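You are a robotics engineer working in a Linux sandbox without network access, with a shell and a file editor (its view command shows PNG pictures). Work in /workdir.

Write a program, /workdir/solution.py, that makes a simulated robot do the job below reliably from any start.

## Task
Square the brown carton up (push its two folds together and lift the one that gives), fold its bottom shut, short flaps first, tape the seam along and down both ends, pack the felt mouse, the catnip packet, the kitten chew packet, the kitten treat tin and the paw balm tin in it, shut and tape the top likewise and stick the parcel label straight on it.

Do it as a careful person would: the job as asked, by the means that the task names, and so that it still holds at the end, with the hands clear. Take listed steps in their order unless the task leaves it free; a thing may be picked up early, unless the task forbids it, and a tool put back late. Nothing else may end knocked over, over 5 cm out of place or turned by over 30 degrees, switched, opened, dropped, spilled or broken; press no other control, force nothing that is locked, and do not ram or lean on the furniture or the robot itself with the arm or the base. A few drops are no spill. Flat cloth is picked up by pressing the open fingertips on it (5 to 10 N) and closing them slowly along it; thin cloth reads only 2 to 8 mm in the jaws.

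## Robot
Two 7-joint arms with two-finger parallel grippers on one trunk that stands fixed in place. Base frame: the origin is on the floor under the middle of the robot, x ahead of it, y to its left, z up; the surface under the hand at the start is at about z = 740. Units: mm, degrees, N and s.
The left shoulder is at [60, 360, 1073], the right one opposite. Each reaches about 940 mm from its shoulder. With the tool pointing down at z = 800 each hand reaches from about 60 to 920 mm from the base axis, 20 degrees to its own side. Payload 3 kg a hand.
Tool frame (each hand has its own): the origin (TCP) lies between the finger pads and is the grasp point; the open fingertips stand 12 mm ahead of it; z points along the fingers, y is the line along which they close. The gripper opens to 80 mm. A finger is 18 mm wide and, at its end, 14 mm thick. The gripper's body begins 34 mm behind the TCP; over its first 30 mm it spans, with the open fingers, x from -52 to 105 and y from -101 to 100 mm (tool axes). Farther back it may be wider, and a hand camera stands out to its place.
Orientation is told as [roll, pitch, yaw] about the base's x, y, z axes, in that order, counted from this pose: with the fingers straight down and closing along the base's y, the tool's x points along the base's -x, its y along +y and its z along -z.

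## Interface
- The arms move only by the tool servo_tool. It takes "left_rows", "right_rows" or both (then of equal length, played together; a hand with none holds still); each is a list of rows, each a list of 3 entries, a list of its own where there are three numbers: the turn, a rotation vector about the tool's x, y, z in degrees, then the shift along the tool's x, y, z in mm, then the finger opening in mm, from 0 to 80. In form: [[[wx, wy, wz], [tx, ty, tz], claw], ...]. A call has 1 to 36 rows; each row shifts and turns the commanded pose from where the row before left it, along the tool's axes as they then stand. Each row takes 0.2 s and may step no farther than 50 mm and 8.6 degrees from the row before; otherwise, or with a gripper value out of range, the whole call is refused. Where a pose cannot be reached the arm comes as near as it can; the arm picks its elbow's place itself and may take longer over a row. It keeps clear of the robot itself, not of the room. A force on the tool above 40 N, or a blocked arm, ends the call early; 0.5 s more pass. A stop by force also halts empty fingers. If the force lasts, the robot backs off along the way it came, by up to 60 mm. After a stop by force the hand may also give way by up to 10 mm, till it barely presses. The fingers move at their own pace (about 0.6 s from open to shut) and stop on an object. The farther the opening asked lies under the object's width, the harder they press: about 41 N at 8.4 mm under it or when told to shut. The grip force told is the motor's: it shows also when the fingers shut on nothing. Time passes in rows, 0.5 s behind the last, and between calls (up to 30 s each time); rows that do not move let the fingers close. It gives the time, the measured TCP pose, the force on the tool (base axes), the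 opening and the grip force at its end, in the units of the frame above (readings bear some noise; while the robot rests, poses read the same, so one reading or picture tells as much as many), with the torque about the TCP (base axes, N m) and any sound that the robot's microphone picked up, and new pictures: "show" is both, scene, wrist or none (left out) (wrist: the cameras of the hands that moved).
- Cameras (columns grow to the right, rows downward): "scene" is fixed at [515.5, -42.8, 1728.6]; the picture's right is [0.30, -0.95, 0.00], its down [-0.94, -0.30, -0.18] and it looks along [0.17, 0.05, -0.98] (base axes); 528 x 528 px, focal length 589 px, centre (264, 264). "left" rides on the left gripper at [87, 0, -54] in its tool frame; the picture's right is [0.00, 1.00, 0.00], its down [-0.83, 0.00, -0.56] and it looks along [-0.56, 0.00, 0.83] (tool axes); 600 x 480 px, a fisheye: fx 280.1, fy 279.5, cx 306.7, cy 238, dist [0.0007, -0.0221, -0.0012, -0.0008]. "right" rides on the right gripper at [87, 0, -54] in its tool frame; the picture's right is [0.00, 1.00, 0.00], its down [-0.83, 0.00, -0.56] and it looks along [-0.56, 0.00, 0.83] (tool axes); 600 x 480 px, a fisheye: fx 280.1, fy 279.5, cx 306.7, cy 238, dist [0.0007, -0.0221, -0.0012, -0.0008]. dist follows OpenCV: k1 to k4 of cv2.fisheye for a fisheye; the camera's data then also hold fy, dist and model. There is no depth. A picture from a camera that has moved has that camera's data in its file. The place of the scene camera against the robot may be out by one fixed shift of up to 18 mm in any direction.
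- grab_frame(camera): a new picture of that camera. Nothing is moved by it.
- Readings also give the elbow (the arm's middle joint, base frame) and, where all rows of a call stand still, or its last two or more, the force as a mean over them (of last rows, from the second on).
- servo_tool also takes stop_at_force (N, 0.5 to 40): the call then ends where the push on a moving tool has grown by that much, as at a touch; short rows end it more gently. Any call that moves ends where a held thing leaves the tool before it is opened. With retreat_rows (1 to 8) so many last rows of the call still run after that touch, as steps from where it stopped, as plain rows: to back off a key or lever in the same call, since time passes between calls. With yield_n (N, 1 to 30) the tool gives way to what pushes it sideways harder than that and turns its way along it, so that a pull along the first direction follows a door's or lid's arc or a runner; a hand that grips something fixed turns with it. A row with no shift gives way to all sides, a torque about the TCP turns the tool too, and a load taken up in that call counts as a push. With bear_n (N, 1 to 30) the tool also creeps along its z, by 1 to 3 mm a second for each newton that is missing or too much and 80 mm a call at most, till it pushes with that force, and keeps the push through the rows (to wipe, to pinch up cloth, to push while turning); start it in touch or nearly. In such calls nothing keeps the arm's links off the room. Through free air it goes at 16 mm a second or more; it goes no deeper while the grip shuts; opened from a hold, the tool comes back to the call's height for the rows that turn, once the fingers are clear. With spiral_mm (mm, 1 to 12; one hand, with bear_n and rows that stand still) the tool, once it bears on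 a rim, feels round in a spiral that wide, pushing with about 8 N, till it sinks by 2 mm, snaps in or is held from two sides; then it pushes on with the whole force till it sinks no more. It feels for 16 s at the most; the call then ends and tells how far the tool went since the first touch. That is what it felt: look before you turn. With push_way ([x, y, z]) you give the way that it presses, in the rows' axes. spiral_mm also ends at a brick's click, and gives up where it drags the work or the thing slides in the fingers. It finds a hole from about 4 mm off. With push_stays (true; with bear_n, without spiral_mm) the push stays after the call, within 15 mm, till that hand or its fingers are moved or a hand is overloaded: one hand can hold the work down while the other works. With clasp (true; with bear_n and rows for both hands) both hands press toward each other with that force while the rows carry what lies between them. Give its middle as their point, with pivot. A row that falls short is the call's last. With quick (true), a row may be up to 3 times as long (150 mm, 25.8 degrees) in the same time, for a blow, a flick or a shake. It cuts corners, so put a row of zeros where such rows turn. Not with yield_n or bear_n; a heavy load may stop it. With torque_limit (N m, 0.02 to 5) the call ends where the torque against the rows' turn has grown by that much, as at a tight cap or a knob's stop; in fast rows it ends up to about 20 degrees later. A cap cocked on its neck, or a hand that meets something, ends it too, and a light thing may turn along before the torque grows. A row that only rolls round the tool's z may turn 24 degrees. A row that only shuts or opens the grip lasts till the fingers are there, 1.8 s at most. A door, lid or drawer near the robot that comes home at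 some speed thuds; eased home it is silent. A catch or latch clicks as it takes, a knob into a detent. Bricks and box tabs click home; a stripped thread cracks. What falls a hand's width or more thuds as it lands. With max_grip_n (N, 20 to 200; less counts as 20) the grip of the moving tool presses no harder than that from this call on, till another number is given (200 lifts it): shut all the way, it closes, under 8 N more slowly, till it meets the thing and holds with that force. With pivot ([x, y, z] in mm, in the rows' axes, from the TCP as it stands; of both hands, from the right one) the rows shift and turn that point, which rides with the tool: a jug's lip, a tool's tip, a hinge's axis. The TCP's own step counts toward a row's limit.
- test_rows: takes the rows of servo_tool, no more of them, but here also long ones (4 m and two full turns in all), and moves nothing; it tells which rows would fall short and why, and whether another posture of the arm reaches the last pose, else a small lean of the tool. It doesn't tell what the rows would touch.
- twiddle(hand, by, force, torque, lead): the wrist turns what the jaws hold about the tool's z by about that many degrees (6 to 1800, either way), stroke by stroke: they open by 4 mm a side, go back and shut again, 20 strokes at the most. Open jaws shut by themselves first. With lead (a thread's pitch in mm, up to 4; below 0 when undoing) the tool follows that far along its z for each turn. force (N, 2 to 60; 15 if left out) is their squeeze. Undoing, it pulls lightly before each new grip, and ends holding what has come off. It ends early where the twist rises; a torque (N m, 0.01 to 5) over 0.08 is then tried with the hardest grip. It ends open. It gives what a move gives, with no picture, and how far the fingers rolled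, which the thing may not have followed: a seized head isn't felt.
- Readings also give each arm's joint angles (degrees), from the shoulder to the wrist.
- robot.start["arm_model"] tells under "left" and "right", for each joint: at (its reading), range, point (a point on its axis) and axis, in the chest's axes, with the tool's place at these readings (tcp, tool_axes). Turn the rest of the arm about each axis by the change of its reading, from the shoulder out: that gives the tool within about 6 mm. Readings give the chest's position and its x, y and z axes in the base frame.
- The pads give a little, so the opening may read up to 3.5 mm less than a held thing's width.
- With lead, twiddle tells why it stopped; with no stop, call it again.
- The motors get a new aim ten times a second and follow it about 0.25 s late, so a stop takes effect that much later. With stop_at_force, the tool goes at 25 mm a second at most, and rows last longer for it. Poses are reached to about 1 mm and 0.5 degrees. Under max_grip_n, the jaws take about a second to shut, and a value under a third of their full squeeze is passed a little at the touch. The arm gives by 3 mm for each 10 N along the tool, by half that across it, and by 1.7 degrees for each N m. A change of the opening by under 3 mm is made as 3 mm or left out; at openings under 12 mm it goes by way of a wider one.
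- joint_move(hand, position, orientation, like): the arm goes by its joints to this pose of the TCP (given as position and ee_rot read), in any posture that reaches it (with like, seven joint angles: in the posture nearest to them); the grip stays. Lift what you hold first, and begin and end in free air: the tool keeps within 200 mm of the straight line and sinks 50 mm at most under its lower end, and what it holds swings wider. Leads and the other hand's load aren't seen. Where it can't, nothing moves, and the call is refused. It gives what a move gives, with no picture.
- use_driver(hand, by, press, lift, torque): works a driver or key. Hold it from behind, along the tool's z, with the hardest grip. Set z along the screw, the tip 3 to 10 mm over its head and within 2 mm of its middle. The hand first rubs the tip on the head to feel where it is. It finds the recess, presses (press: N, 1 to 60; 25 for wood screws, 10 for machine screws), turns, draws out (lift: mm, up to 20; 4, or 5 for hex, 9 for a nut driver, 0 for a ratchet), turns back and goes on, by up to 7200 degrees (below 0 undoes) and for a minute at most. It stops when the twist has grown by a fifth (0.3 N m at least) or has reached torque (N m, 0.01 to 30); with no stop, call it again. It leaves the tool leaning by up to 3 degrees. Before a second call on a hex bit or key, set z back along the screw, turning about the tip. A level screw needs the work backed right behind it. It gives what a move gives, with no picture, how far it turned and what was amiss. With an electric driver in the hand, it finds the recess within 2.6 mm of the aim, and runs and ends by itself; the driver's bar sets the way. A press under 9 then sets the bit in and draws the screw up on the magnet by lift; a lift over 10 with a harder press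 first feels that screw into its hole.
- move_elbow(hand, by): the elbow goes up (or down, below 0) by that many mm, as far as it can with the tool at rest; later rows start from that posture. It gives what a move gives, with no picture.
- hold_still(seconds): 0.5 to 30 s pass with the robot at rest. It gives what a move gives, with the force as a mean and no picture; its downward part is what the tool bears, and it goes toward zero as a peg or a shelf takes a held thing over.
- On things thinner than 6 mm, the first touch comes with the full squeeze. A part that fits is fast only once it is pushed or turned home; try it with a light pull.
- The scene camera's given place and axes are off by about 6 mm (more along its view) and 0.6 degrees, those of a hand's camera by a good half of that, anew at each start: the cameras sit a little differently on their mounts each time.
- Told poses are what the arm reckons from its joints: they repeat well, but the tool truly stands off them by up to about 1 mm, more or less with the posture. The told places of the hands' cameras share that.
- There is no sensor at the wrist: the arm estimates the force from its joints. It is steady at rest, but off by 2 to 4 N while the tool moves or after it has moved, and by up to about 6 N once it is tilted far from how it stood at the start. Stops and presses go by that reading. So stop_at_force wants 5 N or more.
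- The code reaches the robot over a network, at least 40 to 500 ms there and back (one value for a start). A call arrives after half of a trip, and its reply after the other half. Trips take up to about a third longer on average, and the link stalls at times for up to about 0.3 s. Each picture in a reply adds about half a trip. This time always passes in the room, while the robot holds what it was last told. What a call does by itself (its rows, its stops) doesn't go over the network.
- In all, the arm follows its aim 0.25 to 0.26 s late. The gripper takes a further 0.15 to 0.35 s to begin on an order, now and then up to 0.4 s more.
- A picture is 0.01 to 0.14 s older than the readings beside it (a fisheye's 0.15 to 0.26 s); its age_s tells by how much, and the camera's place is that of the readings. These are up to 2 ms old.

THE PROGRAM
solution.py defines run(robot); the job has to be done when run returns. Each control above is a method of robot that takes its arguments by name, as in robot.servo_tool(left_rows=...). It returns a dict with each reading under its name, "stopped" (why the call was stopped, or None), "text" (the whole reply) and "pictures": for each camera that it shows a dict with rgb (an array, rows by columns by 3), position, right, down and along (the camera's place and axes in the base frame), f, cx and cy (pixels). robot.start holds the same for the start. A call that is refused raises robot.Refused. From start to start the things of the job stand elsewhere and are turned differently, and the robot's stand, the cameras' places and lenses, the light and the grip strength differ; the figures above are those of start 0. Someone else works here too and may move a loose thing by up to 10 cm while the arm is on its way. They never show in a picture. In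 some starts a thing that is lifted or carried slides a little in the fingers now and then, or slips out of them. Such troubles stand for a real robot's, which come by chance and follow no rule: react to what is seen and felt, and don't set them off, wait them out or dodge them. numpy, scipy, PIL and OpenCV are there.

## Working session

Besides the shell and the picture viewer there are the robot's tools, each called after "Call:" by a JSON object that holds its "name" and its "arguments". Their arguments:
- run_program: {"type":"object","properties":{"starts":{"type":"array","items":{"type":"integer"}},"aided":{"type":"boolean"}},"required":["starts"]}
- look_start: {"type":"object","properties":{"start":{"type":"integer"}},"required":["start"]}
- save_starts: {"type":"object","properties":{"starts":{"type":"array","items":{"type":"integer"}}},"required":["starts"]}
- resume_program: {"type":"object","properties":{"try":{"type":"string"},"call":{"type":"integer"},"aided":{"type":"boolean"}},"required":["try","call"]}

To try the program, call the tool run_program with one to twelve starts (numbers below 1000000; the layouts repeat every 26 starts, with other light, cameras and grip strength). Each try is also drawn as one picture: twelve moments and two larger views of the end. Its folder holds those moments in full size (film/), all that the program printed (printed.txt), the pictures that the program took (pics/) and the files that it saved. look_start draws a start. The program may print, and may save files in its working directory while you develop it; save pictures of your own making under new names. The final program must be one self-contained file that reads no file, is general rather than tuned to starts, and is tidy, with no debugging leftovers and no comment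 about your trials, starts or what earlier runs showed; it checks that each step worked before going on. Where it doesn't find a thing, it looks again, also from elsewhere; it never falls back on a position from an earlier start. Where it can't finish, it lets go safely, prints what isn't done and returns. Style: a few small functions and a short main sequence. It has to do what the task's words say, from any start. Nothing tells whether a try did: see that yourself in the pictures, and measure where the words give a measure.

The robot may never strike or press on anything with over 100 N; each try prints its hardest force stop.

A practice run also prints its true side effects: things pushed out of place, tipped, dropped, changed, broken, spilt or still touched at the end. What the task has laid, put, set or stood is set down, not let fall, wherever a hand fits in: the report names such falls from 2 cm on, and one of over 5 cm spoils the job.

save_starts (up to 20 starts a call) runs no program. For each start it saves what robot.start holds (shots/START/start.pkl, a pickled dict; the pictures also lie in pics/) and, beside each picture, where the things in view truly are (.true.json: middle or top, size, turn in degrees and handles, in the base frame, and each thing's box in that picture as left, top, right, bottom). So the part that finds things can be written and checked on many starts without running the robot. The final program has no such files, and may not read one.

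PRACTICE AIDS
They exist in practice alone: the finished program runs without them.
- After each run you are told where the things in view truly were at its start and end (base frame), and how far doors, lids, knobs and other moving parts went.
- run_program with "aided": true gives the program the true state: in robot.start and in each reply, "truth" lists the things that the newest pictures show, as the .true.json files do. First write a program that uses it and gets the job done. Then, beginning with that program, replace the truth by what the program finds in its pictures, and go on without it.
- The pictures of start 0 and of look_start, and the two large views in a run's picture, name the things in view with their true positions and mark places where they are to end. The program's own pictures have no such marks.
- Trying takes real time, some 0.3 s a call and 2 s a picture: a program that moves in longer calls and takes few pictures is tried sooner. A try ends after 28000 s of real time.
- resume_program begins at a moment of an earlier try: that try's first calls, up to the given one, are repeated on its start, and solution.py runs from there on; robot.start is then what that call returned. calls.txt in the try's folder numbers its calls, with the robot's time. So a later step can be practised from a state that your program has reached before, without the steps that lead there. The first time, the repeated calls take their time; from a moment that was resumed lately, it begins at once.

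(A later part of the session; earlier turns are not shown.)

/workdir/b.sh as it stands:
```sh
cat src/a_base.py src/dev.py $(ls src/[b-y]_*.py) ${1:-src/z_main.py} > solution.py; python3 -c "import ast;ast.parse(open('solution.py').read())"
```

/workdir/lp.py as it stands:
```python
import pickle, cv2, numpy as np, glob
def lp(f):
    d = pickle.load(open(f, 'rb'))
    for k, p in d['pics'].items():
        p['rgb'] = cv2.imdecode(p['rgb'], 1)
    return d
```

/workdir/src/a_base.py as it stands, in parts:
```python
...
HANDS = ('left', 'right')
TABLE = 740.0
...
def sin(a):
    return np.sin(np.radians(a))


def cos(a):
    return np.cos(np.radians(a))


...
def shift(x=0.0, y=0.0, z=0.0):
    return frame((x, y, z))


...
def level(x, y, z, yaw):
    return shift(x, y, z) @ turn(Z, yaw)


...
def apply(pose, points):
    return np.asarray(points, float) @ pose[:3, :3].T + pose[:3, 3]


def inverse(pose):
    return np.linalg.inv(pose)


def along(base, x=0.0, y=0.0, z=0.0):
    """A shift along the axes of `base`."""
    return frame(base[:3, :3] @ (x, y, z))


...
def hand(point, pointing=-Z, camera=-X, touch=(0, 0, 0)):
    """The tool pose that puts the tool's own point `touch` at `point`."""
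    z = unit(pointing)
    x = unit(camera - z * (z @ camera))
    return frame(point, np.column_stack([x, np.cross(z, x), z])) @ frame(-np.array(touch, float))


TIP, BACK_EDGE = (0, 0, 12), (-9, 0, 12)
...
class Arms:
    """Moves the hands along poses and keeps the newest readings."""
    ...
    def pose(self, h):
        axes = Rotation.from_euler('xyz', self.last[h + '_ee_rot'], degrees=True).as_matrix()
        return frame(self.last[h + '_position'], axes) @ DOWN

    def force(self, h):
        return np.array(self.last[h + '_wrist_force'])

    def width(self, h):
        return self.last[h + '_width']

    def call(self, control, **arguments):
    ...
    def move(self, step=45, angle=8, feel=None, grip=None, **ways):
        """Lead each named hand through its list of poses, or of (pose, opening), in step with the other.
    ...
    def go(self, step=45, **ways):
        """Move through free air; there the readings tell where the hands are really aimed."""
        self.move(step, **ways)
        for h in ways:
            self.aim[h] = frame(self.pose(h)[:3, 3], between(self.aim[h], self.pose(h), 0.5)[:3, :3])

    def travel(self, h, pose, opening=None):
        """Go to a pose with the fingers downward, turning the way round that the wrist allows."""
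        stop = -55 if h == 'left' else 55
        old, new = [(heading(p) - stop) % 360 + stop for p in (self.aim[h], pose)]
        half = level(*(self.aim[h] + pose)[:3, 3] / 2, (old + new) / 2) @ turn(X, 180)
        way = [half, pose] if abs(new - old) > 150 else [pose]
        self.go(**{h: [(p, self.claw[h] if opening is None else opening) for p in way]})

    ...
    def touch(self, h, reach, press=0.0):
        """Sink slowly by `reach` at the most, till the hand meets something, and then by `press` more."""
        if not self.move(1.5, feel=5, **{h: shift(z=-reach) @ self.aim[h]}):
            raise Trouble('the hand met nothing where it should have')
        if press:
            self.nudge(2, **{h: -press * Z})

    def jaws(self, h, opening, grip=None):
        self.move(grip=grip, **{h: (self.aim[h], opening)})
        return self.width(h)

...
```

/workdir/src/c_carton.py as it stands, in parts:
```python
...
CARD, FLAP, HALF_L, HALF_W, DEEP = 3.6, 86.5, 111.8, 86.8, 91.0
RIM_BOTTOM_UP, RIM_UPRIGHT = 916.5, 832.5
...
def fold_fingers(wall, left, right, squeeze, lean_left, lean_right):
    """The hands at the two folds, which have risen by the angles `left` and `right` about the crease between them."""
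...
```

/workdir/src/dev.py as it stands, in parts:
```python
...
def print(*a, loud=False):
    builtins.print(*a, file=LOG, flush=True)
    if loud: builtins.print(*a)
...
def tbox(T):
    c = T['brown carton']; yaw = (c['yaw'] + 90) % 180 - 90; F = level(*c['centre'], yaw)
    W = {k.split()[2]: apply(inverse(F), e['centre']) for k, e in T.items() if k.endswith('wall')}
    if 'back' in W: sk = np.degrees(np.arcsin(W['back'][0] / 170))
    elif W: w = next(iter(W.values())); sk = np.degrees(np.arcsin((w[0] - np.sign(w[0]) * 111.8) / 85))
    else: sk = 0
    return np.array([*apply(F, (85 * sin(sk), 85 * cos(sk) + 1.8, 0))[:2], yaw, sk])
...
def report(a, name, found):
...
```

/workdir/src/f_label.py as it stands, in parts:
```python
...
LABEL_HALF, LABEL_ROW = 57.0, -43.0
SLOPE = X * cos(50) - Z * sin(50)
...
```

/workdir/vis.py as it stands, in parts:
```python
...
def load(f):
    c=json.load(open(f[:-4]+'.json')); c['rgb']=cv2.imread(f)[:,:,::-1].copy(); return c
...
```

View /workdir/v/a.png

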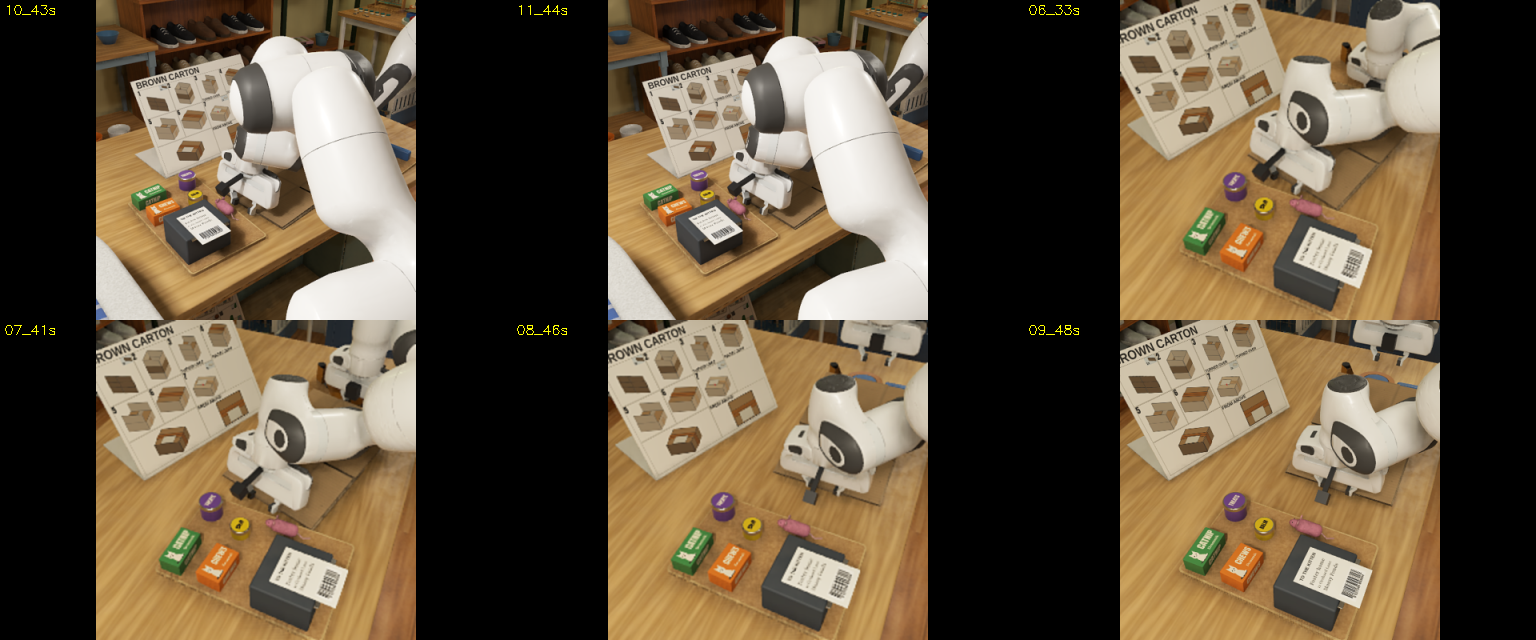

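```bash
cd /workdir && cat tab3.py; ls shots | tr '\n' ' '; cat > k14.py <<'E'
exec(open('src/a_base.py').read()); exec(open('src/b_eyes.py').read()); exec(open('src/c_carton.py').read()); exec(open('src/e_pack.py').read())
from lp import *
import json
np.set_printoptions(precision=0, suppress=True)
def blk(e): return (level(*e['centre'], e['yaw']), np.array(e['size'])/2)
L={}
for s in range(26):
    T={}
    for f in glob.glob('shots/*/pics/*.true.json')+glob.glob('shots/*/*.true.json'):
        if int(f.split('/')[1])%26==s:
            d=json.load(open(f)); d=d if isinstance(d,list) else d.get('things',d)
            T.update({e['name']:e for e in d})
    for f in sorted(glob.glob('runs/069_start%d/v*.pkl'%(s+26))): T.update(lp(f)['truth'])
    L[s]=T
    print(s,*['%s %s'%(k[:9],(T[k]['centre'][:2],T[k]['yaw']) if k in T else None) for k in ('brown carton','goods board','tape gun board','blue tape gun','parcel label')])
pickle.dump(L,open('layouts.pkl','wb'))
E
python3 k14.py | tr -d '[](),' | sed 's/\.0//g'
```

```text
import json,glob,pickle,numpy as np
for s in range(26):
    T={}
    for f in glob.glob(f'shots/{s}/pics/*.true.json'):
        d=json.load(open(f)); d=d if isinstance(d,list) else d.get('things',d)
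        for e in d: T[e['name']]=e
    st=pickle.load(open(f'shots/{s}/start.pkl','rb'))
    def g(n):
        e=T.get(n); return '%4d %4d %4d'%(e['centre'][0],e['centre'][1],e['yaw']) if e else '      -       '
    print('%2d'%s,'C',g('brown carton'),'| gun',g('blue tape gun'),'| gb',g('tape gun board'),'| feed',g('label feeder'),'| leaf',g('carton leaflet'),'| L',np.round(st['left_position']).astype(int),'R',np.round(st['right_position']).astype(int))
0 1 10 104 11 12 13 130 14 15 156 16 17 18 182 19 2 20 208 21 22 23 234 24 25 26 260 286 3 312 4 5 52 6 7 78 8 9 0 brown car 666 -18 -90 goods boa 700 255 -90 tape gun  None blue tape 740 -451 16 parcel la 583 297 -90
1 brown car 667 25 -110 goods boa 700 305 -90 tape gun  692 -360 -88 blue tape 687 -361 4 parcel la 583 347 -90
2 brown car 713 -43 -108 goods boa 704 208 -91 tape gun  692 -431 -91 blue tape 687 -432 1 parcel la 587 252 -91
3 brown car 673 -16 -83 goods boa 700 255 -90 tape gun  673 -385 -83 blue tape 669 -387 9 parcel la 583 297 -90
4 brown car 627 -23 -56 goods boa 700 255 -90 tape gun  670 -444 -84 blue tape 665 -445 8 parcel la 583 297 -90
5 brown car 714 -48 -81 goods boa 756 208 -90 tape gun  721 -454 -103 blue tape 717 -454 -11 parcel la 639 251 -90
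6 brown car 720 2 -105 goods boa 700 255 -90 tape gun  657 -382 -89 blue tape 653 -383 3 parcel la 583 297 -90
7 brown car 706 19 -95 goods boa 700 305 -90 tape gun  675 -382 -104 blue tape 671 -382 -12 parcel la 583 347 -90
8 brown car 739 27 -111 goods boa 750 305 -90 tape gun  835 -400 -82 blue tape 831 -402 10 parcel la 633 347 -90
9 brown car 729 42 -104 goods boa 750 305 -90 tape gun  764 -402 -94 blue tape 759 -402 -2 parcel la 633 347 -90
10 brown car 628 -12 -102 goods boa 700 255 -90 tape gun  776 -442 -98 blue tape 771 -442 -6 parcel la 583 297 -90
11 brown car 705 -51 -102 goods boa 700 205 -90 tape gun  686 -483 -93 blue tape 682 -484 -1 parcel la 583 247 -90
12 brown car 636 -48 -108 goods boa 700 205 -90 tape gun  729 -497 -99 blue tape 724 -497 -7 parcel la 583 247 -90
13 brown car 694 -104 -99 goods boa 706 210 -90 tape gun  None blue tape None parcel la 589 252 -90
14 brown car 632 -19 -75 goods boa 700 255 -90 tape gun  None blue tape None parcel la 583 297 -90
15 brown car 639 -89 -78 goods boa 700 205 -90 tape gun  None blue tape None parcel la 583 247 -90
16 brown car None goods boa None tape gun  None blue tape None parcel la 633 247 -90
17 brown car 705 -65 -100 goods boa 750 205 -90 tape gun  None blue tape None parcel la 633 247 -90
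18 brown car 647 -37 -98 goods boa None tape gun  None blue tape None parcel la 583 297 -90
19 brown car 632 -19 -83 goods boa 700 255 -90 tape gun  None blue tape None parcel la 583 297 -90
20 brown car 668 -23 -90 goods boa 700 255 -90 tape gun  None blue tape None parcel la 583 297 -90
21 brown car 655 -10 -113 goods boa 706 257 -90 tape gun  None blue tape None parcel la 589 299 -90
22 brown car 678 -39 -86 goods boa None tape gun  None blue tape None parcel la 633 247 -90
23 brown car 630 5 -78 goods boa 700 255 -90 tape gun  None blue tape None parcel la 583 297 -90
24 brown car 675 -8 -88 goods boa None tape gun  None blue tape None parcel la 583 297 -90
25 brown car 636 -2 -100 goods boa None tape gun  None blue tape None parcel la 583 297 -90
```

```bash
cd /workdir && cat > e10.py <<'E'
exec(open('ev.py').read())
out=[]
for f in ('runs/071_start29/v005_failed.pkl','runs/071_start32/v004_carton.pkl'):
    d=lp(f); T=d['truth']; print(T.get('tape gun board'),T.get('goods board'),T['brown carton'])
    out.append(cv2.resize(d['pics']['right']['rgb'],None,fx=1.3,fy=1.3))
cv2.imwrite('v/a.png',np.hstack(out)[:,:,::-1])
E
python3 e10.py
```

```text
{'name': 'tape gun board', 'centre': [673.0, -385.0, 745.0], 'size': [160.0, 340.0, 10.0], 'yaw': -83.0, 'tilt': 0, 'foot_top_z': [740.0, 750.0]} {'name': 'goods board', 'centre': [700.0, 255.0, 745.0], 'size': [220.0, 340.0, 10.0], 'yaw': -90.0, 'tilt': 0, 'foot_top_z': [740.0, 750.0]} {'name': 'brown carton', 'centre': [673.0, 3.0, 742.0], 'size': [220.0, 91.0, 4.0], 'yaw': -83.0, 'tilt': 0, 'foot_top_z': [740.0, 743.0]}
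{'name': 'tape gun board', 'centre': [657.0, -382.0, 745.0], 'size': [160.0, 340.0, 10.0], 'yaw': -89.0, 'tilt': 0, 'foot_top_z': [740.0, 750.0]} {'name': 'goods board', 'centre': [700.0, 255.0, 745.0], 'size': [220.0, 340.0, 10.0], 'yaw': -90.0, 'tilt': 0, 'foot_top_z': [740.0, 750.0]} {'name': 'brown carton', 'centre': [720.0, 2.0, 742.0], 'size': [220.0, 91.0, 4.0], 'yaw': -105.0, 'tilt': 0, 'foot_top_z': [740.0, 743.0]}
```

View /workdir/v/a.png

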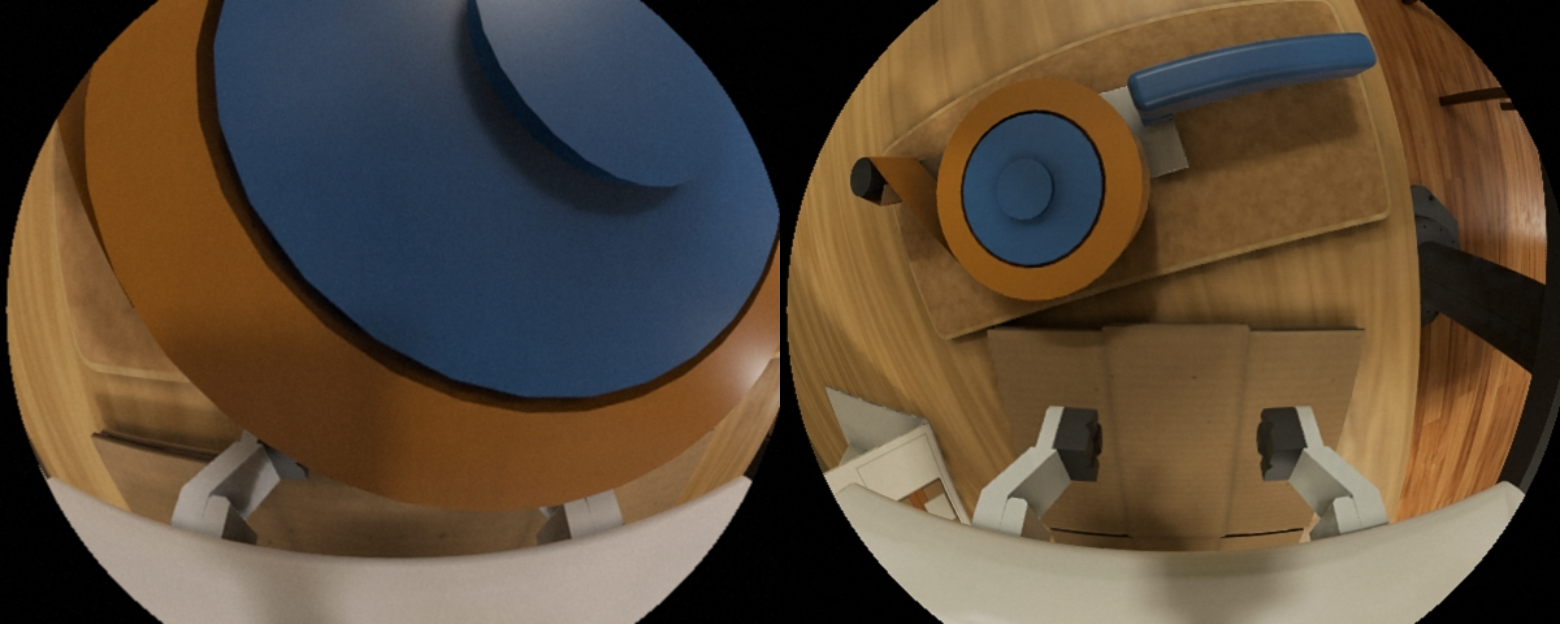

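```bash
cd /workdir && tail -8 runs/071_start29/calls.txt && cat > t_x.py <<'E'
def run(robot):
    arms = Arms(robot)
    wall = level(675.4, 2.1, TABLE, 7.3)
    for z in (12, 9, 7.5, 6, 4.5, 3, 1.5, 0):
        try: arms.move(3, **{h: shift(z=z) @ p for h, p in fold_fingers(wall, 0, 0, -6 - 4 * z / 22, -15, -15).items()})
        except Trouble as e: print(e, loud=True)
        print(z, arms.pose('right')[:3, 3], arms.force('right'), arms.last['right_moment'], '|', arms.pose('left')[:3, 3], arms.force('left'), loud=True)
E
sh b.sh t_x.py
```

```text
18 36.3 s servo_tool
19 36.4 s grab_frame
20 36.7 s grab_frame
21 40.0 s servo_tool
22 42.6 s servo_tool
23 42.7 s grab_frame
24 43.2 s grab_frame
25 43.4 s grab_frame
```

Call:
{"name": "resume_program", "arguments": {"try": "071_start29", "call": 21, "aided": true}}

```text
start 29: the program ran to its end; ended at 48 s after 8 calls; force stops 0; side effects: none; picture: runs/072_start29/film.png
truly, at the start (base frame, mm): brown carton middle [673.0, -16.0, 742.0], turned -83.0 degrees; felt mouse middle [661.0, 173.0, 762.0], turned 0.0 degrees; brown carton inside top [634.0, -21.0, 828.0], turned -83.0 degrees; catnip packet middle [836.0, 313.0, 766.0], turned -88.0 degrees; kitten chew packet middle [752.0, 315.0, 767.0], turned -93.0 degrees; kitten treat tin middle [836.0, 193.0, 771.0], turned -90.0 degrees; paw balm tin middle [756.0, 215.0, 764.0], turned -90.0 degrees; parcel label middle [583.0, 297.0, 825.0], turned -90.0 degrees; label feeder middle [609.0, 297.0, 787.0], turned -90.0 degrees; brown carton back bottom flap middle [606.0, -196.0, 752.0], turned to 0.0 degrees (shut 90.0, open 0.0); brown carton right bottom flap middle [613.0, -220.0, 745.0], turned to -0.0 degrees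 (shut 90.0, open 0.0); brown carton back wall middle [694.0, -185.0, 752.0], turned to 178.0 degrees (shut 90.0, open 0.0); brown carton front bottom flap middle [585.0, -27.0, 742.0], turned to 0.0 degrees (shut 90.0, open 0.0); blue tape gun middle [669.0, -387.0, 779.0], turned 9.0 degrees; brown carton left bottom flap middle [585.0, -2.0, 749.0], turned to 0.0 degrees (shut 90.0, open 0.0); goods board middle [700.0, 255.0, 745.0], turned -90.0 degrees
truly, at the end (base frame, mm): brown carton middle [673.0, 3.0, 742.0], turned -83.0 degrees; felt mouse middle [661.0, 173.0, 762.0], turned 0.0 degrees; brown carton inside top [634.0, -2.0, 828.0], turned -83.0 degrees; catnip packet middle [836.0, 313.0, 766.0], turned -88.0 degrees; kitten chew packet middle [752.0, 315.0, 767.0], turned -93.0 degrees; kitten treat tin middle [836.0, 193.0, 771.0], turned -90.0 degrees; paw balm tin middle [756.0, 215.0, 764.0], turned -90.0 degrees; parcel label middle [583.0, 297.0, 825.0], turned -90.0 degrees; brown carton left wall middle [670.0, 28.0, 749.0], turned to 2.0 degrees (shut 90.0, open 0.0); blue tape gun middle [669.0, -387.0, 779.0], turned 9.0 degrees; tape gun board middle [673.0, -385.0, 745.0], turned -83.0 degrees; brown carton back wall middle [694.0, -165.0, 752.0], turned to 178.0 degrees (shut 90.0, open 0.0); brown carton left top flap middle [754.0, 39.0, 749.0], turned to 0.0 degrees (shut 90.0, open 0.0); brown carton right top flap middle [781.0, -180.0, 745.0], turned to -0.0 degrees (shut 90.0, open 0.0); brown carton left bottom flap middle [586.0, 18.0, 749.0], turned to 0.0 degrees (shut 90.0, open 0.0); goods board middle [700.0, 255.0, 745.0], turned -90.0 degrees
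truly, parts that move: brown carton back bottom flap turns from 90 (shut) to 0 (open) degrees: 0 at the start, 0 to 0 on the way, 0 at the end; brown carton right bottom flap turns from 90 (shut) to 0 (open) degrees: -0 at the start, -0 to -0 on the way, -0 at the end; brown carton back wall turns from 90 (shut) to 0 (open) degrees: 178 at the start, 178 to 178 on the way, 178 at the end; brown carton front bottom flap turns from 90 (shut) to 0 (open) degrees: 0 at the start, 0 to 0 on the way, 0 at the end; brown carton left bottom flap turns from 90 (shut) to 0 (open) degrees: 0 at the start, 0 to 0 on the way, 0 at the end; brown carton back top flap turns from 90 (shut) to 0 (open) degrees: 0 at the start, 0 to 0 on the way, 0 at the end; brown carton left wall turns from 90 (shut) to 0 (open) degrees: 2 at the start, 2 to 2 on the way, 2 at the end; brown carton left top flap turns from 90 (shut) to 0 (open) degrees: 0 at the start, 0 to 0 on the way, 0 at the end
12 [ 713.  -289.1  767.7] [ 1.   0.  -0.2] [-0.01, 0.08, 0.06] | [659.6 125.1 767.6] [0.3 1.2 1.3]
9 [ 713.1 -289.1  764.6] [-0.2  1.  -0.2] [-0.18, 0.09, 0.09] | [660.1 124.9 764.5] [1.  0.9 1.2]
7.5 [ 712.3 -288.4  762.6] [0.6 0.9 0.5] [-0.2, 0.15, 0.22] | [659.9 124.4 762.8] [0.8 0.5 1.2]
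6 [ 712.8 -288.1  761.4] [ 1.6  0.9 -0.5] [-0.17, 0.24, 0.21] | [660.  124.4 761.2] [0.7 0.5 1.4]
4.5 [ 712.9 -288.3  760.2] [ 1.5  1.  -0.3] [-0.13, 0.02, 0.15] | [660.2 124.4 760.1] [ 0.9 -0.2  1.6]
3 [ 712.7 -286.9  758. ] [0.8 1.  0. ] [0.06, 0.04, 0.07] | [660.6 123.2 757.6] [ 1.1 -0.2  1.5]
1.5 [ 712.8 -286.8  756.8] [0.3 0.8 0.7] [0.09, 0.12, 0.14] | [660.3 123.4 756.9] [ 1.7 -0.2  1.4]
0 [ 712.8 -286.9  755.6] [0.4 0.6 0.5] [0.01, 0.03, 0.14] | [660.7 123.2 755.4] [ 1.7 -0.3  1. ]
```

```bash
cd /workdir; sed -n '376,402p' runs/071_start30/calls.txt | tr '\n' ';'; cat >> src/dev.py <<'E'
def peek(a, tag, cams=('scene',)):
    for c in cams: a.call('grab_frame', camera=c)
    T = SEEN['truth']; box = tbox(T); L = T.get('parcel label')
    print('peek', tag, box, L and (apply(inverse(level(*box[:2], 834.3, box[2])), L['centre']), L['yaw'] - box[2] + 90, L.get('tilt')), *['%s F%s w%.1f' % (h[0], a.force(h), a.width(h)) for h in HANDS], loud=True)
    report(a, tag, None)
E
cat > t_x.py <<'E'
def run(robot):
    arms = Arms(robot)
    arms.claw = {'left': 0, 'right': 80}
    box = level(579.8, -121.6, RIM_UPRIGHT, -17.8)
    def held(angle, chord=99, rise=0):
        return box @ hand((LABEL_HALF - chord * cos(angle), LABEL_ROW, CARD / 2 + rise + chord * sin(angle)), SLOPE, Y, TIP)
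    def wiper(x, z):
        return box @ hand((x, LABEL_ROW, CARD / 2 + z), -Z * cos(25) - X * sin(25), X, (9, 0, 12))
    C = ('left', 'right', 'scene')
    arms.go(left=[held(61, 102, 70), held(61, 102, 15)]); peek(arms, 'above', C)
    arms.move(3, left=held(61, 102, -2)); peek(arms, 'tip', C)
    arms.move(5, left=[held(angle) for angle in (55, 48, 40, 32, 25, 18, 12)]); peek(arms, 'laid', C)
    arms.travel('right', box @ hand((130, -130, 130), -Z, X), 44)
    arms.go(right=[wiper(90, 60), wiper(50, 8)])
    arms.touch('right', 20, 2); peek(arms, 'held', C)
    depth = (arms.aim['right'] - wiper(50, 0))[2, 3] + 2
    arms.jaws('left', 14); peek(arms, 'opened', C)
    arms.move(3, left=along(box, -30) @ arms.aim['left']); peek(arms, 'drawn', C)
    arms.go(left=[along(box, -30, y, z) @ arms.aim['left'] for y, z in ((0, 60), (330, 150))]); peek(arms, 'away', C)
    arms.move(8, right=[wiper(-50, depth - 1.5)]); peek(arms, 'wipe1', C)
    arms.move(8, right=[(wiper(-50, 6), 44), (wiper(-50, 6), 8), wiper(-50, 6), wiper(-50, 6), wiper(-50, depth - 1.5), wiper(50, depth - 1.5)]); peek(arms, 'wipe2', C)
E
sh b.sh t_x.py
```

```text
376 790.7 s grab_frame;377 791.7 s grab_frame;378 792.0 s grab_frame;379 794.7 s servo_tool;380 797.4 s servo_tool;381 797.6 s grab_frame;382 802.3 s joint_move;383 803.6 s servo_tool;384 805.0 s servo_tool;385 807.5 s servo_tool;386 810.4 s servo_tool;387 814.8 s servo_tool;388 815.9 s servo_tool;389 816.1 s grab_frame;390 819.6 s servo_tool;391 821.5 s servo_tool;392 826.3 s servo_tool;393 829.0 s servo_tool;394 830.9 s servo_tool;395 833.1 s servo_tool;396 834.0 s servo_tool;397 835.2 s servo_tool;398 837.9 s servo_tool;399 841.1 s servo_tool;400 849.0 s servo_tool;401 850.7 s servo_tool;402 851.0 s grab_frame;
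```

Call:
{"name": "resume_program", "arguments": {"try": "071_start30", "call": 389, "aided": true}}

```text
start 30: the program ran to its end; ended at 860 s after 39 calls; force stops 0; side effects: gift front top is still touched; picture: runs/073_start30/film.png
truly, at the start (base frame, mm): brown carton middle [627.0, -23.0, 742.0], turned -56.0 degrees; felt mouse middle [661.0, 173.0, 762.0], turned 0.0 degrees; brown carton inside top [594.0, -46.0, 828.0], turned -56.0 degrees; catnip packet middle [836.0, 313.0, 766.0], turned -88.0 degrees; kitten chew packet middle [752.0, 315.0, 767.0], turned -93.0 degrees; kitten treat tin middle [836.0, 193.0, 771.0], turned -90.0 degrees; paw balm tin middle [756.0, 215.0, 764.0], turned -90.0 degrees; parcel label middle [583.0, 297.0, 825.0], turned -90.0 degrees; label feeder middle [609.0, 297.0, 787.0], turned -90.0 degrees; brown carton back bottom flap middle [647.0, -214.0, 752.0], turned to 0.0 degrees (shut 90.0, open 0.0); brown carton right bottom flap middle [665.0, -233.0, 745.0], turned to -0.0 degrees (shut 90.0, open 0.0); brown carton back wall middle [721.0, -165.0, 752.0], turned to 178.0 degrees (shut 90.0, open 0.0); brown carton front bottom flap middle [553.0, -73.0, 742.0], turned to 0.0 degrees (shut 90.0, open 0.0); brown carton left bottom flap middle [542.0, -50.0, 749.0], turned to 0.0 degrees (shut 90.0, open 0.0); blue tape gun middle [665.0, -445.0, 779.0], turned 8.0 degrees; goods board middle [700.0, 255.0, 745.0], turned -90.0 degrees
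truly, at the end (base frame, mm): brown carton middle [551.0, -215.0, 787.0], turned 175.0 degrees; parcel label middle [545.0, -173.0, 835.0], turned -94.0 degrees; brown carton left top flap middle [624.0, -136.0, 829.0], turned to 89.9 degrees (shut 90.0, open 0.0); brown carton front top flap middle [555.0, -172.0, 833.0], turned to 90.2 degrees (shut 90.0, open 0.0); brown carton left wall middle [667.0, -138.0, 787.0], turned to 87.7 degrees (shut 90.0, open 0.0); brown carton back top flap middle [556.0, -85.0, 833.0], turned to 90.2 degrees (shut 90.0, open 0.0); brown carton right top flap middle [487.0, -121.0, 829.0], turned to 89.9 degrees (shut 90.0, open 0.0); brown carton back wall middle [560.0, -42.0, 787.0], turned to 92.3 degrees (shut 90.0, open 0.0); brown carton right wall middle [444.0, -119.0, 787.0], turned to 87.7 degrees (shut 90.0, open 0.0); label feeder middle [609.0, 297.0, 787.0], turned -90.0 degrees; blue tape gun middle [668.0, -442.0, 779.0], turned 11.0 degrees; tape gun board middle [670.0, -444.0, 745.0], turned -84.0 degrees; goods board middle [700.0, 255.0, 745.0], turned -90.0 degrees; carton leaflet middle [1000.0, -93.0, 873.0], turned -82.0 degrees
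truly, parts that move: brown carton back bottom flap turns from 90 (shut) to 0 (open) degrees: 0 at the start, -35.1 to 90.2 on the way, 90 at the end; brown carton right bottom flap turns from 90 (shut) to 0 (open) degrees: -0 at the start, -0 to 91.2 on the way, 89.7 at the end; brown carton back wall turns from 90 (shut) to 0 (open) degrees: 178 at the start, 78 to 178 on the way, 92.3 at the end; brown carton front bottom flap turns from 90 (shut) to 0 (open) degrees: 0 at the start, -1.5 to 90.2 on the way, 90 at the end; brown carton left bottom flap turns from 90 (shut) to 0 (open) degrees: 0 at the start, 0 to 91.2 on the way, 89.7 at the end; brown carton back top flap turns from 90 (shut) to 0 (open) degrees: 0 at the start, -35 to 90.3 on the way, 90.2 at the end; brown carton left top flap turns from 90 (shut) to 0 (open) degrees: 0 at the start, -0.8 to 91.7 on the way, 89.9 at the end; brown carton front top flap turns from 90 (shut) to 0 (open) degrees: 0 at the start, -1.5 to 90.3 on the way, 90.2 at the end
peek above [ 579.5 -121.4  -18.    -2.3] (array([ 27.5, -44.2,  68.7]), np.float64(0.0), 59) l F[ 2.6 -0.8  1.1] w0.3 r F[-0.4  0.1 -0.4] w80.1
peek tip [ 579.5 -121.4  -18.    -2.3] (array([ 26.5, -44.5,  51.7]), np.float64(0.0), 59) l F[ 4.  -0.9  1.3] w0.3 r F[-0.1  0.2 -0.8] w80.1
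peek laid [ 579.  -121.6  -18.    -2. ] (array([ -0.2, -44.7,  16.7]), np.float64(0.0), 5) l F[ 6.  -0.1  1.5] w0.3 r F[-0.1  0.  -0.8] w80.1
peek held [ 579.  -120.6  -18.    -2. ] (array([ -0.2, -44.7,  15.7]), np.float64(0.0), 2) l F[ 2.8 -0.7  2.7] w0.3 r F[-3.3 -0.8  6. ] w44.1
peek opened [ 578.4 -120.7  -18.    -1.7] (array([ -3.8, -44.7,  15.7]), np.float64(0.0), 17) l F[ 4.  -0.7  1.9] w13.6 r F[-2.5  0.2  5.6] w44.1
peek drawn [ 578.4 -120.7  -18.    -1.7] (array([ -7. , -44.6,   0.7]), np.float64(0.0), 0) l F[ 4.5 -0.2  0.6] w13.6 r F[-2.5  0.4  5.6] w44.1
peek away [ 578.4 -120.7  -18.    -1.7] (array([ -7. , -44.6,   0.7]), np.float64(0.0), 0) l F[ 3.4 -0.7  1.3] w13.6 r F[-2.8  0.3  6. ] w43.8
peek wipe1 [485.5 -91.  -19.   -2. ] (array([ -7.3, -44.8,   0.7]), np.float64(0.0), 0) l F[ 3.1 -0.3  0.1] w13.6 r F[ 1.9 -0.8  2.9] w44.1
peek wipe2 [ 555.5 -128.3   -5.    -2.1] (array([ -6.6, -45.4,   0.7]), np.float64(1.0), 0) l F[ 3.3 -1.4  1.6] w13.6 r F[-4.5  2.1  2.5] w8.0
```

```bash
cd /workdir; python3 -c "
from lp import *
R='runs/073_start30/'
a=[lp('runs/071_start30/v048_peeled.pkl')['pics']['left']['rgb'],lp(R+'v001_above.pkl')['pics']['left']['rgb'],lp(R+'v001_above.pkl')['pics']['right']['rgb'],lp(R+'v003_laid.pkl')['pics']['right']['rgb'],lp(R+'v007_away.pkl')['pics']['right']['rgb'],lp(glob.glob('runs/071_start28/v*failed.pkl')[0])['pics']['left']['rgb']]
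cv2.imwrite('v/a.png',cv2.resize(np.vstack([np.hstack(a[:3]),np.hstack(a[3:])]),None,fx=.8,fy=.8,interpolation=cv2.INTER_AREA)[:,:,::-1])
"
```

```text
(no output)
```

View /workdir/v/a.png

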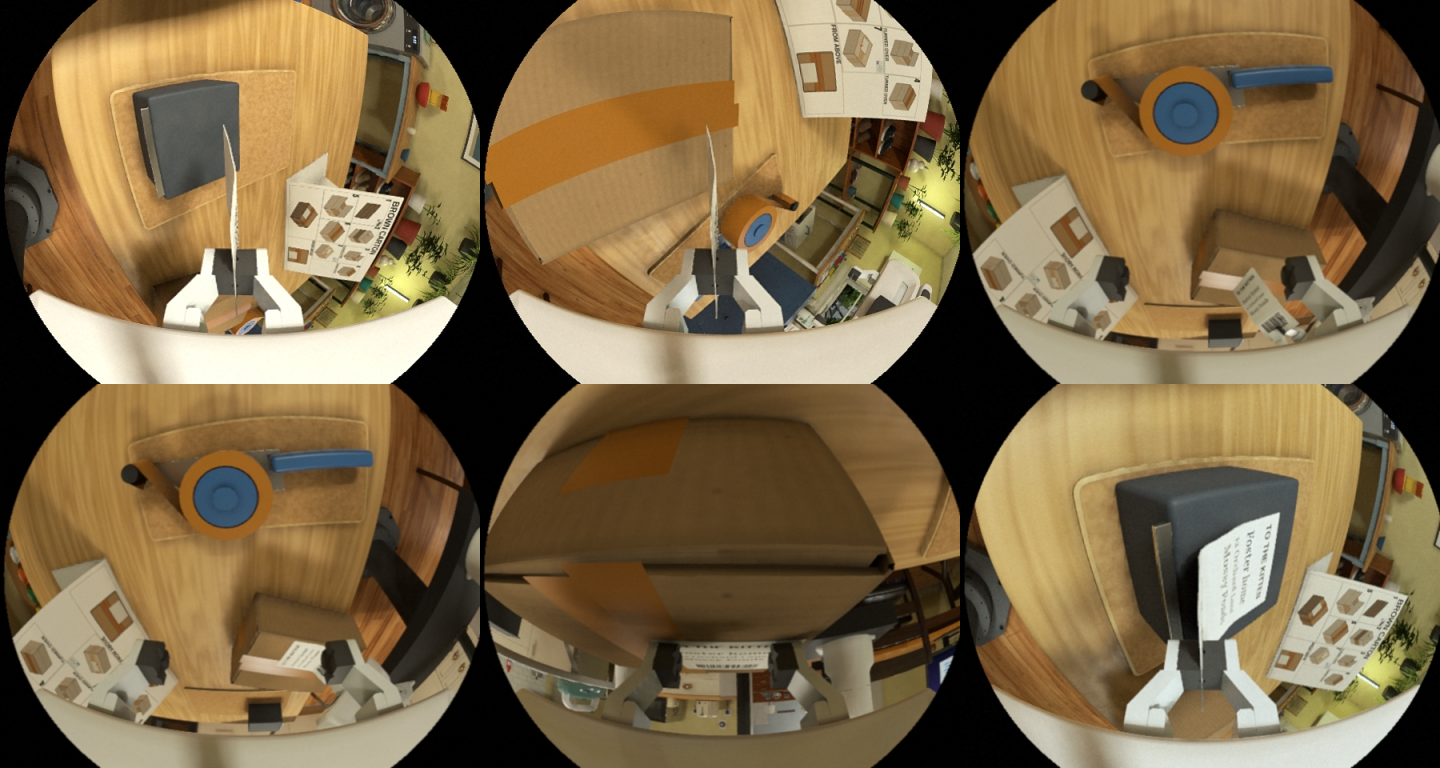

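```bash
cd /workdir && python3 - <<'E'
import pickle,numpy as np
np.set_printoptions(precision=1,suppress=True)
st=pickle.load(open('shots/0/start.pkl','rb')); m=st['arm_model']['left']
J=m['joints'] if 'joints' in m else m
print(m.keys() if hasattr(m,'keys') else type(m))
P=[np.array(j['point']) for j in J]; A=[np.array(j['axis']) for j in J]
tcp=np.array(m['tcp']); R=np.array(m['tool_axes'])
def meet(i,k):
    t=np.linalg.lstsq(np.c_[A[i],-A[k]],P[k]-P[i],rcond=None)[0]; return P[i]+t[0]*A[i]
S=meet(0,1); W=meet(4,5); print(S,W,(W-tcp)@A[6],np.linalg.norm(np.cross(W-tcp,A[6])))
E=P[3]+A[3]*((S-P[3])@A[3]); print(np.linalg.norm(E-S),np.linalg.norm(W-E))
E
```

```text
dict_keys(['at', 'range', 'point', 'axis', 'slides', 'tcp', 'tool_axes'])Traceback (most recent call last):
  File "<stdin>", line 6, in <module>
TypeError: string indices must be integers, not 'str'
```

```bash
cd /workdir && python3 - <<'E'
import pickle,numpy as np
np.set_printoptions(precision=1,suppress=True)
for s in (0,5):
  st=pickle.load(open('shots/%d/start.pkl'%s,'rb')); m=st['arm_model']['left']
  P=np.array(m['point']); A=np.array(m['axis']); tcp=np.array(m['tcp'])
  def meet(i,k):
    t=np.linalg.lstsq(np.c_[A[i],-A[k]],P[k]-P[i],rcond=None)[0]; return P[i]+t[0]*A[i]
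  S=meet(0,1); W=meet(4,5); print(S,W,(W-tcp)@A[6],np.linalg.norm(np.cross(W-tcp,A[6])),st['chest position'])
  E=P[3]+A[3]*((S-P[3])@A[3]); print(np.linalg.norm(E-S),np.linalg.norm(W-E))
E
for s in 1 2 3 4 6 7 8 9; do python3 -c "
import pickle;print(pickle.load(open('shots/$s/start.pkl','rb'))['chest position'],end=' ')"; done
```

```text
[ 60. 360.   0.] [446.6 305.1 151. ] 207.02619 87.99262019233484 [-0.1, -0.0, 1072.9]
326.635347010185 392.7819486734679
[ 60. 360.   0.] [281.5 607.2 135.2] 206.96665 88.0296695119032 [-0.1, 0.0, 1073.1]
326.5943200952084 392.7879825140139
[-0.0, 0.1, 1073.0] [-0.1, -0.1, 1073.0] [0.1, -0.1, 1072.9] [0.0, -0.3, 1073.1] [0.0, 0.2, 1073.3] [0.0, -0.1, 1073.1] [-0.1, 0.1, 1072.9] [0.1, -0.1, 1073.1] 
```

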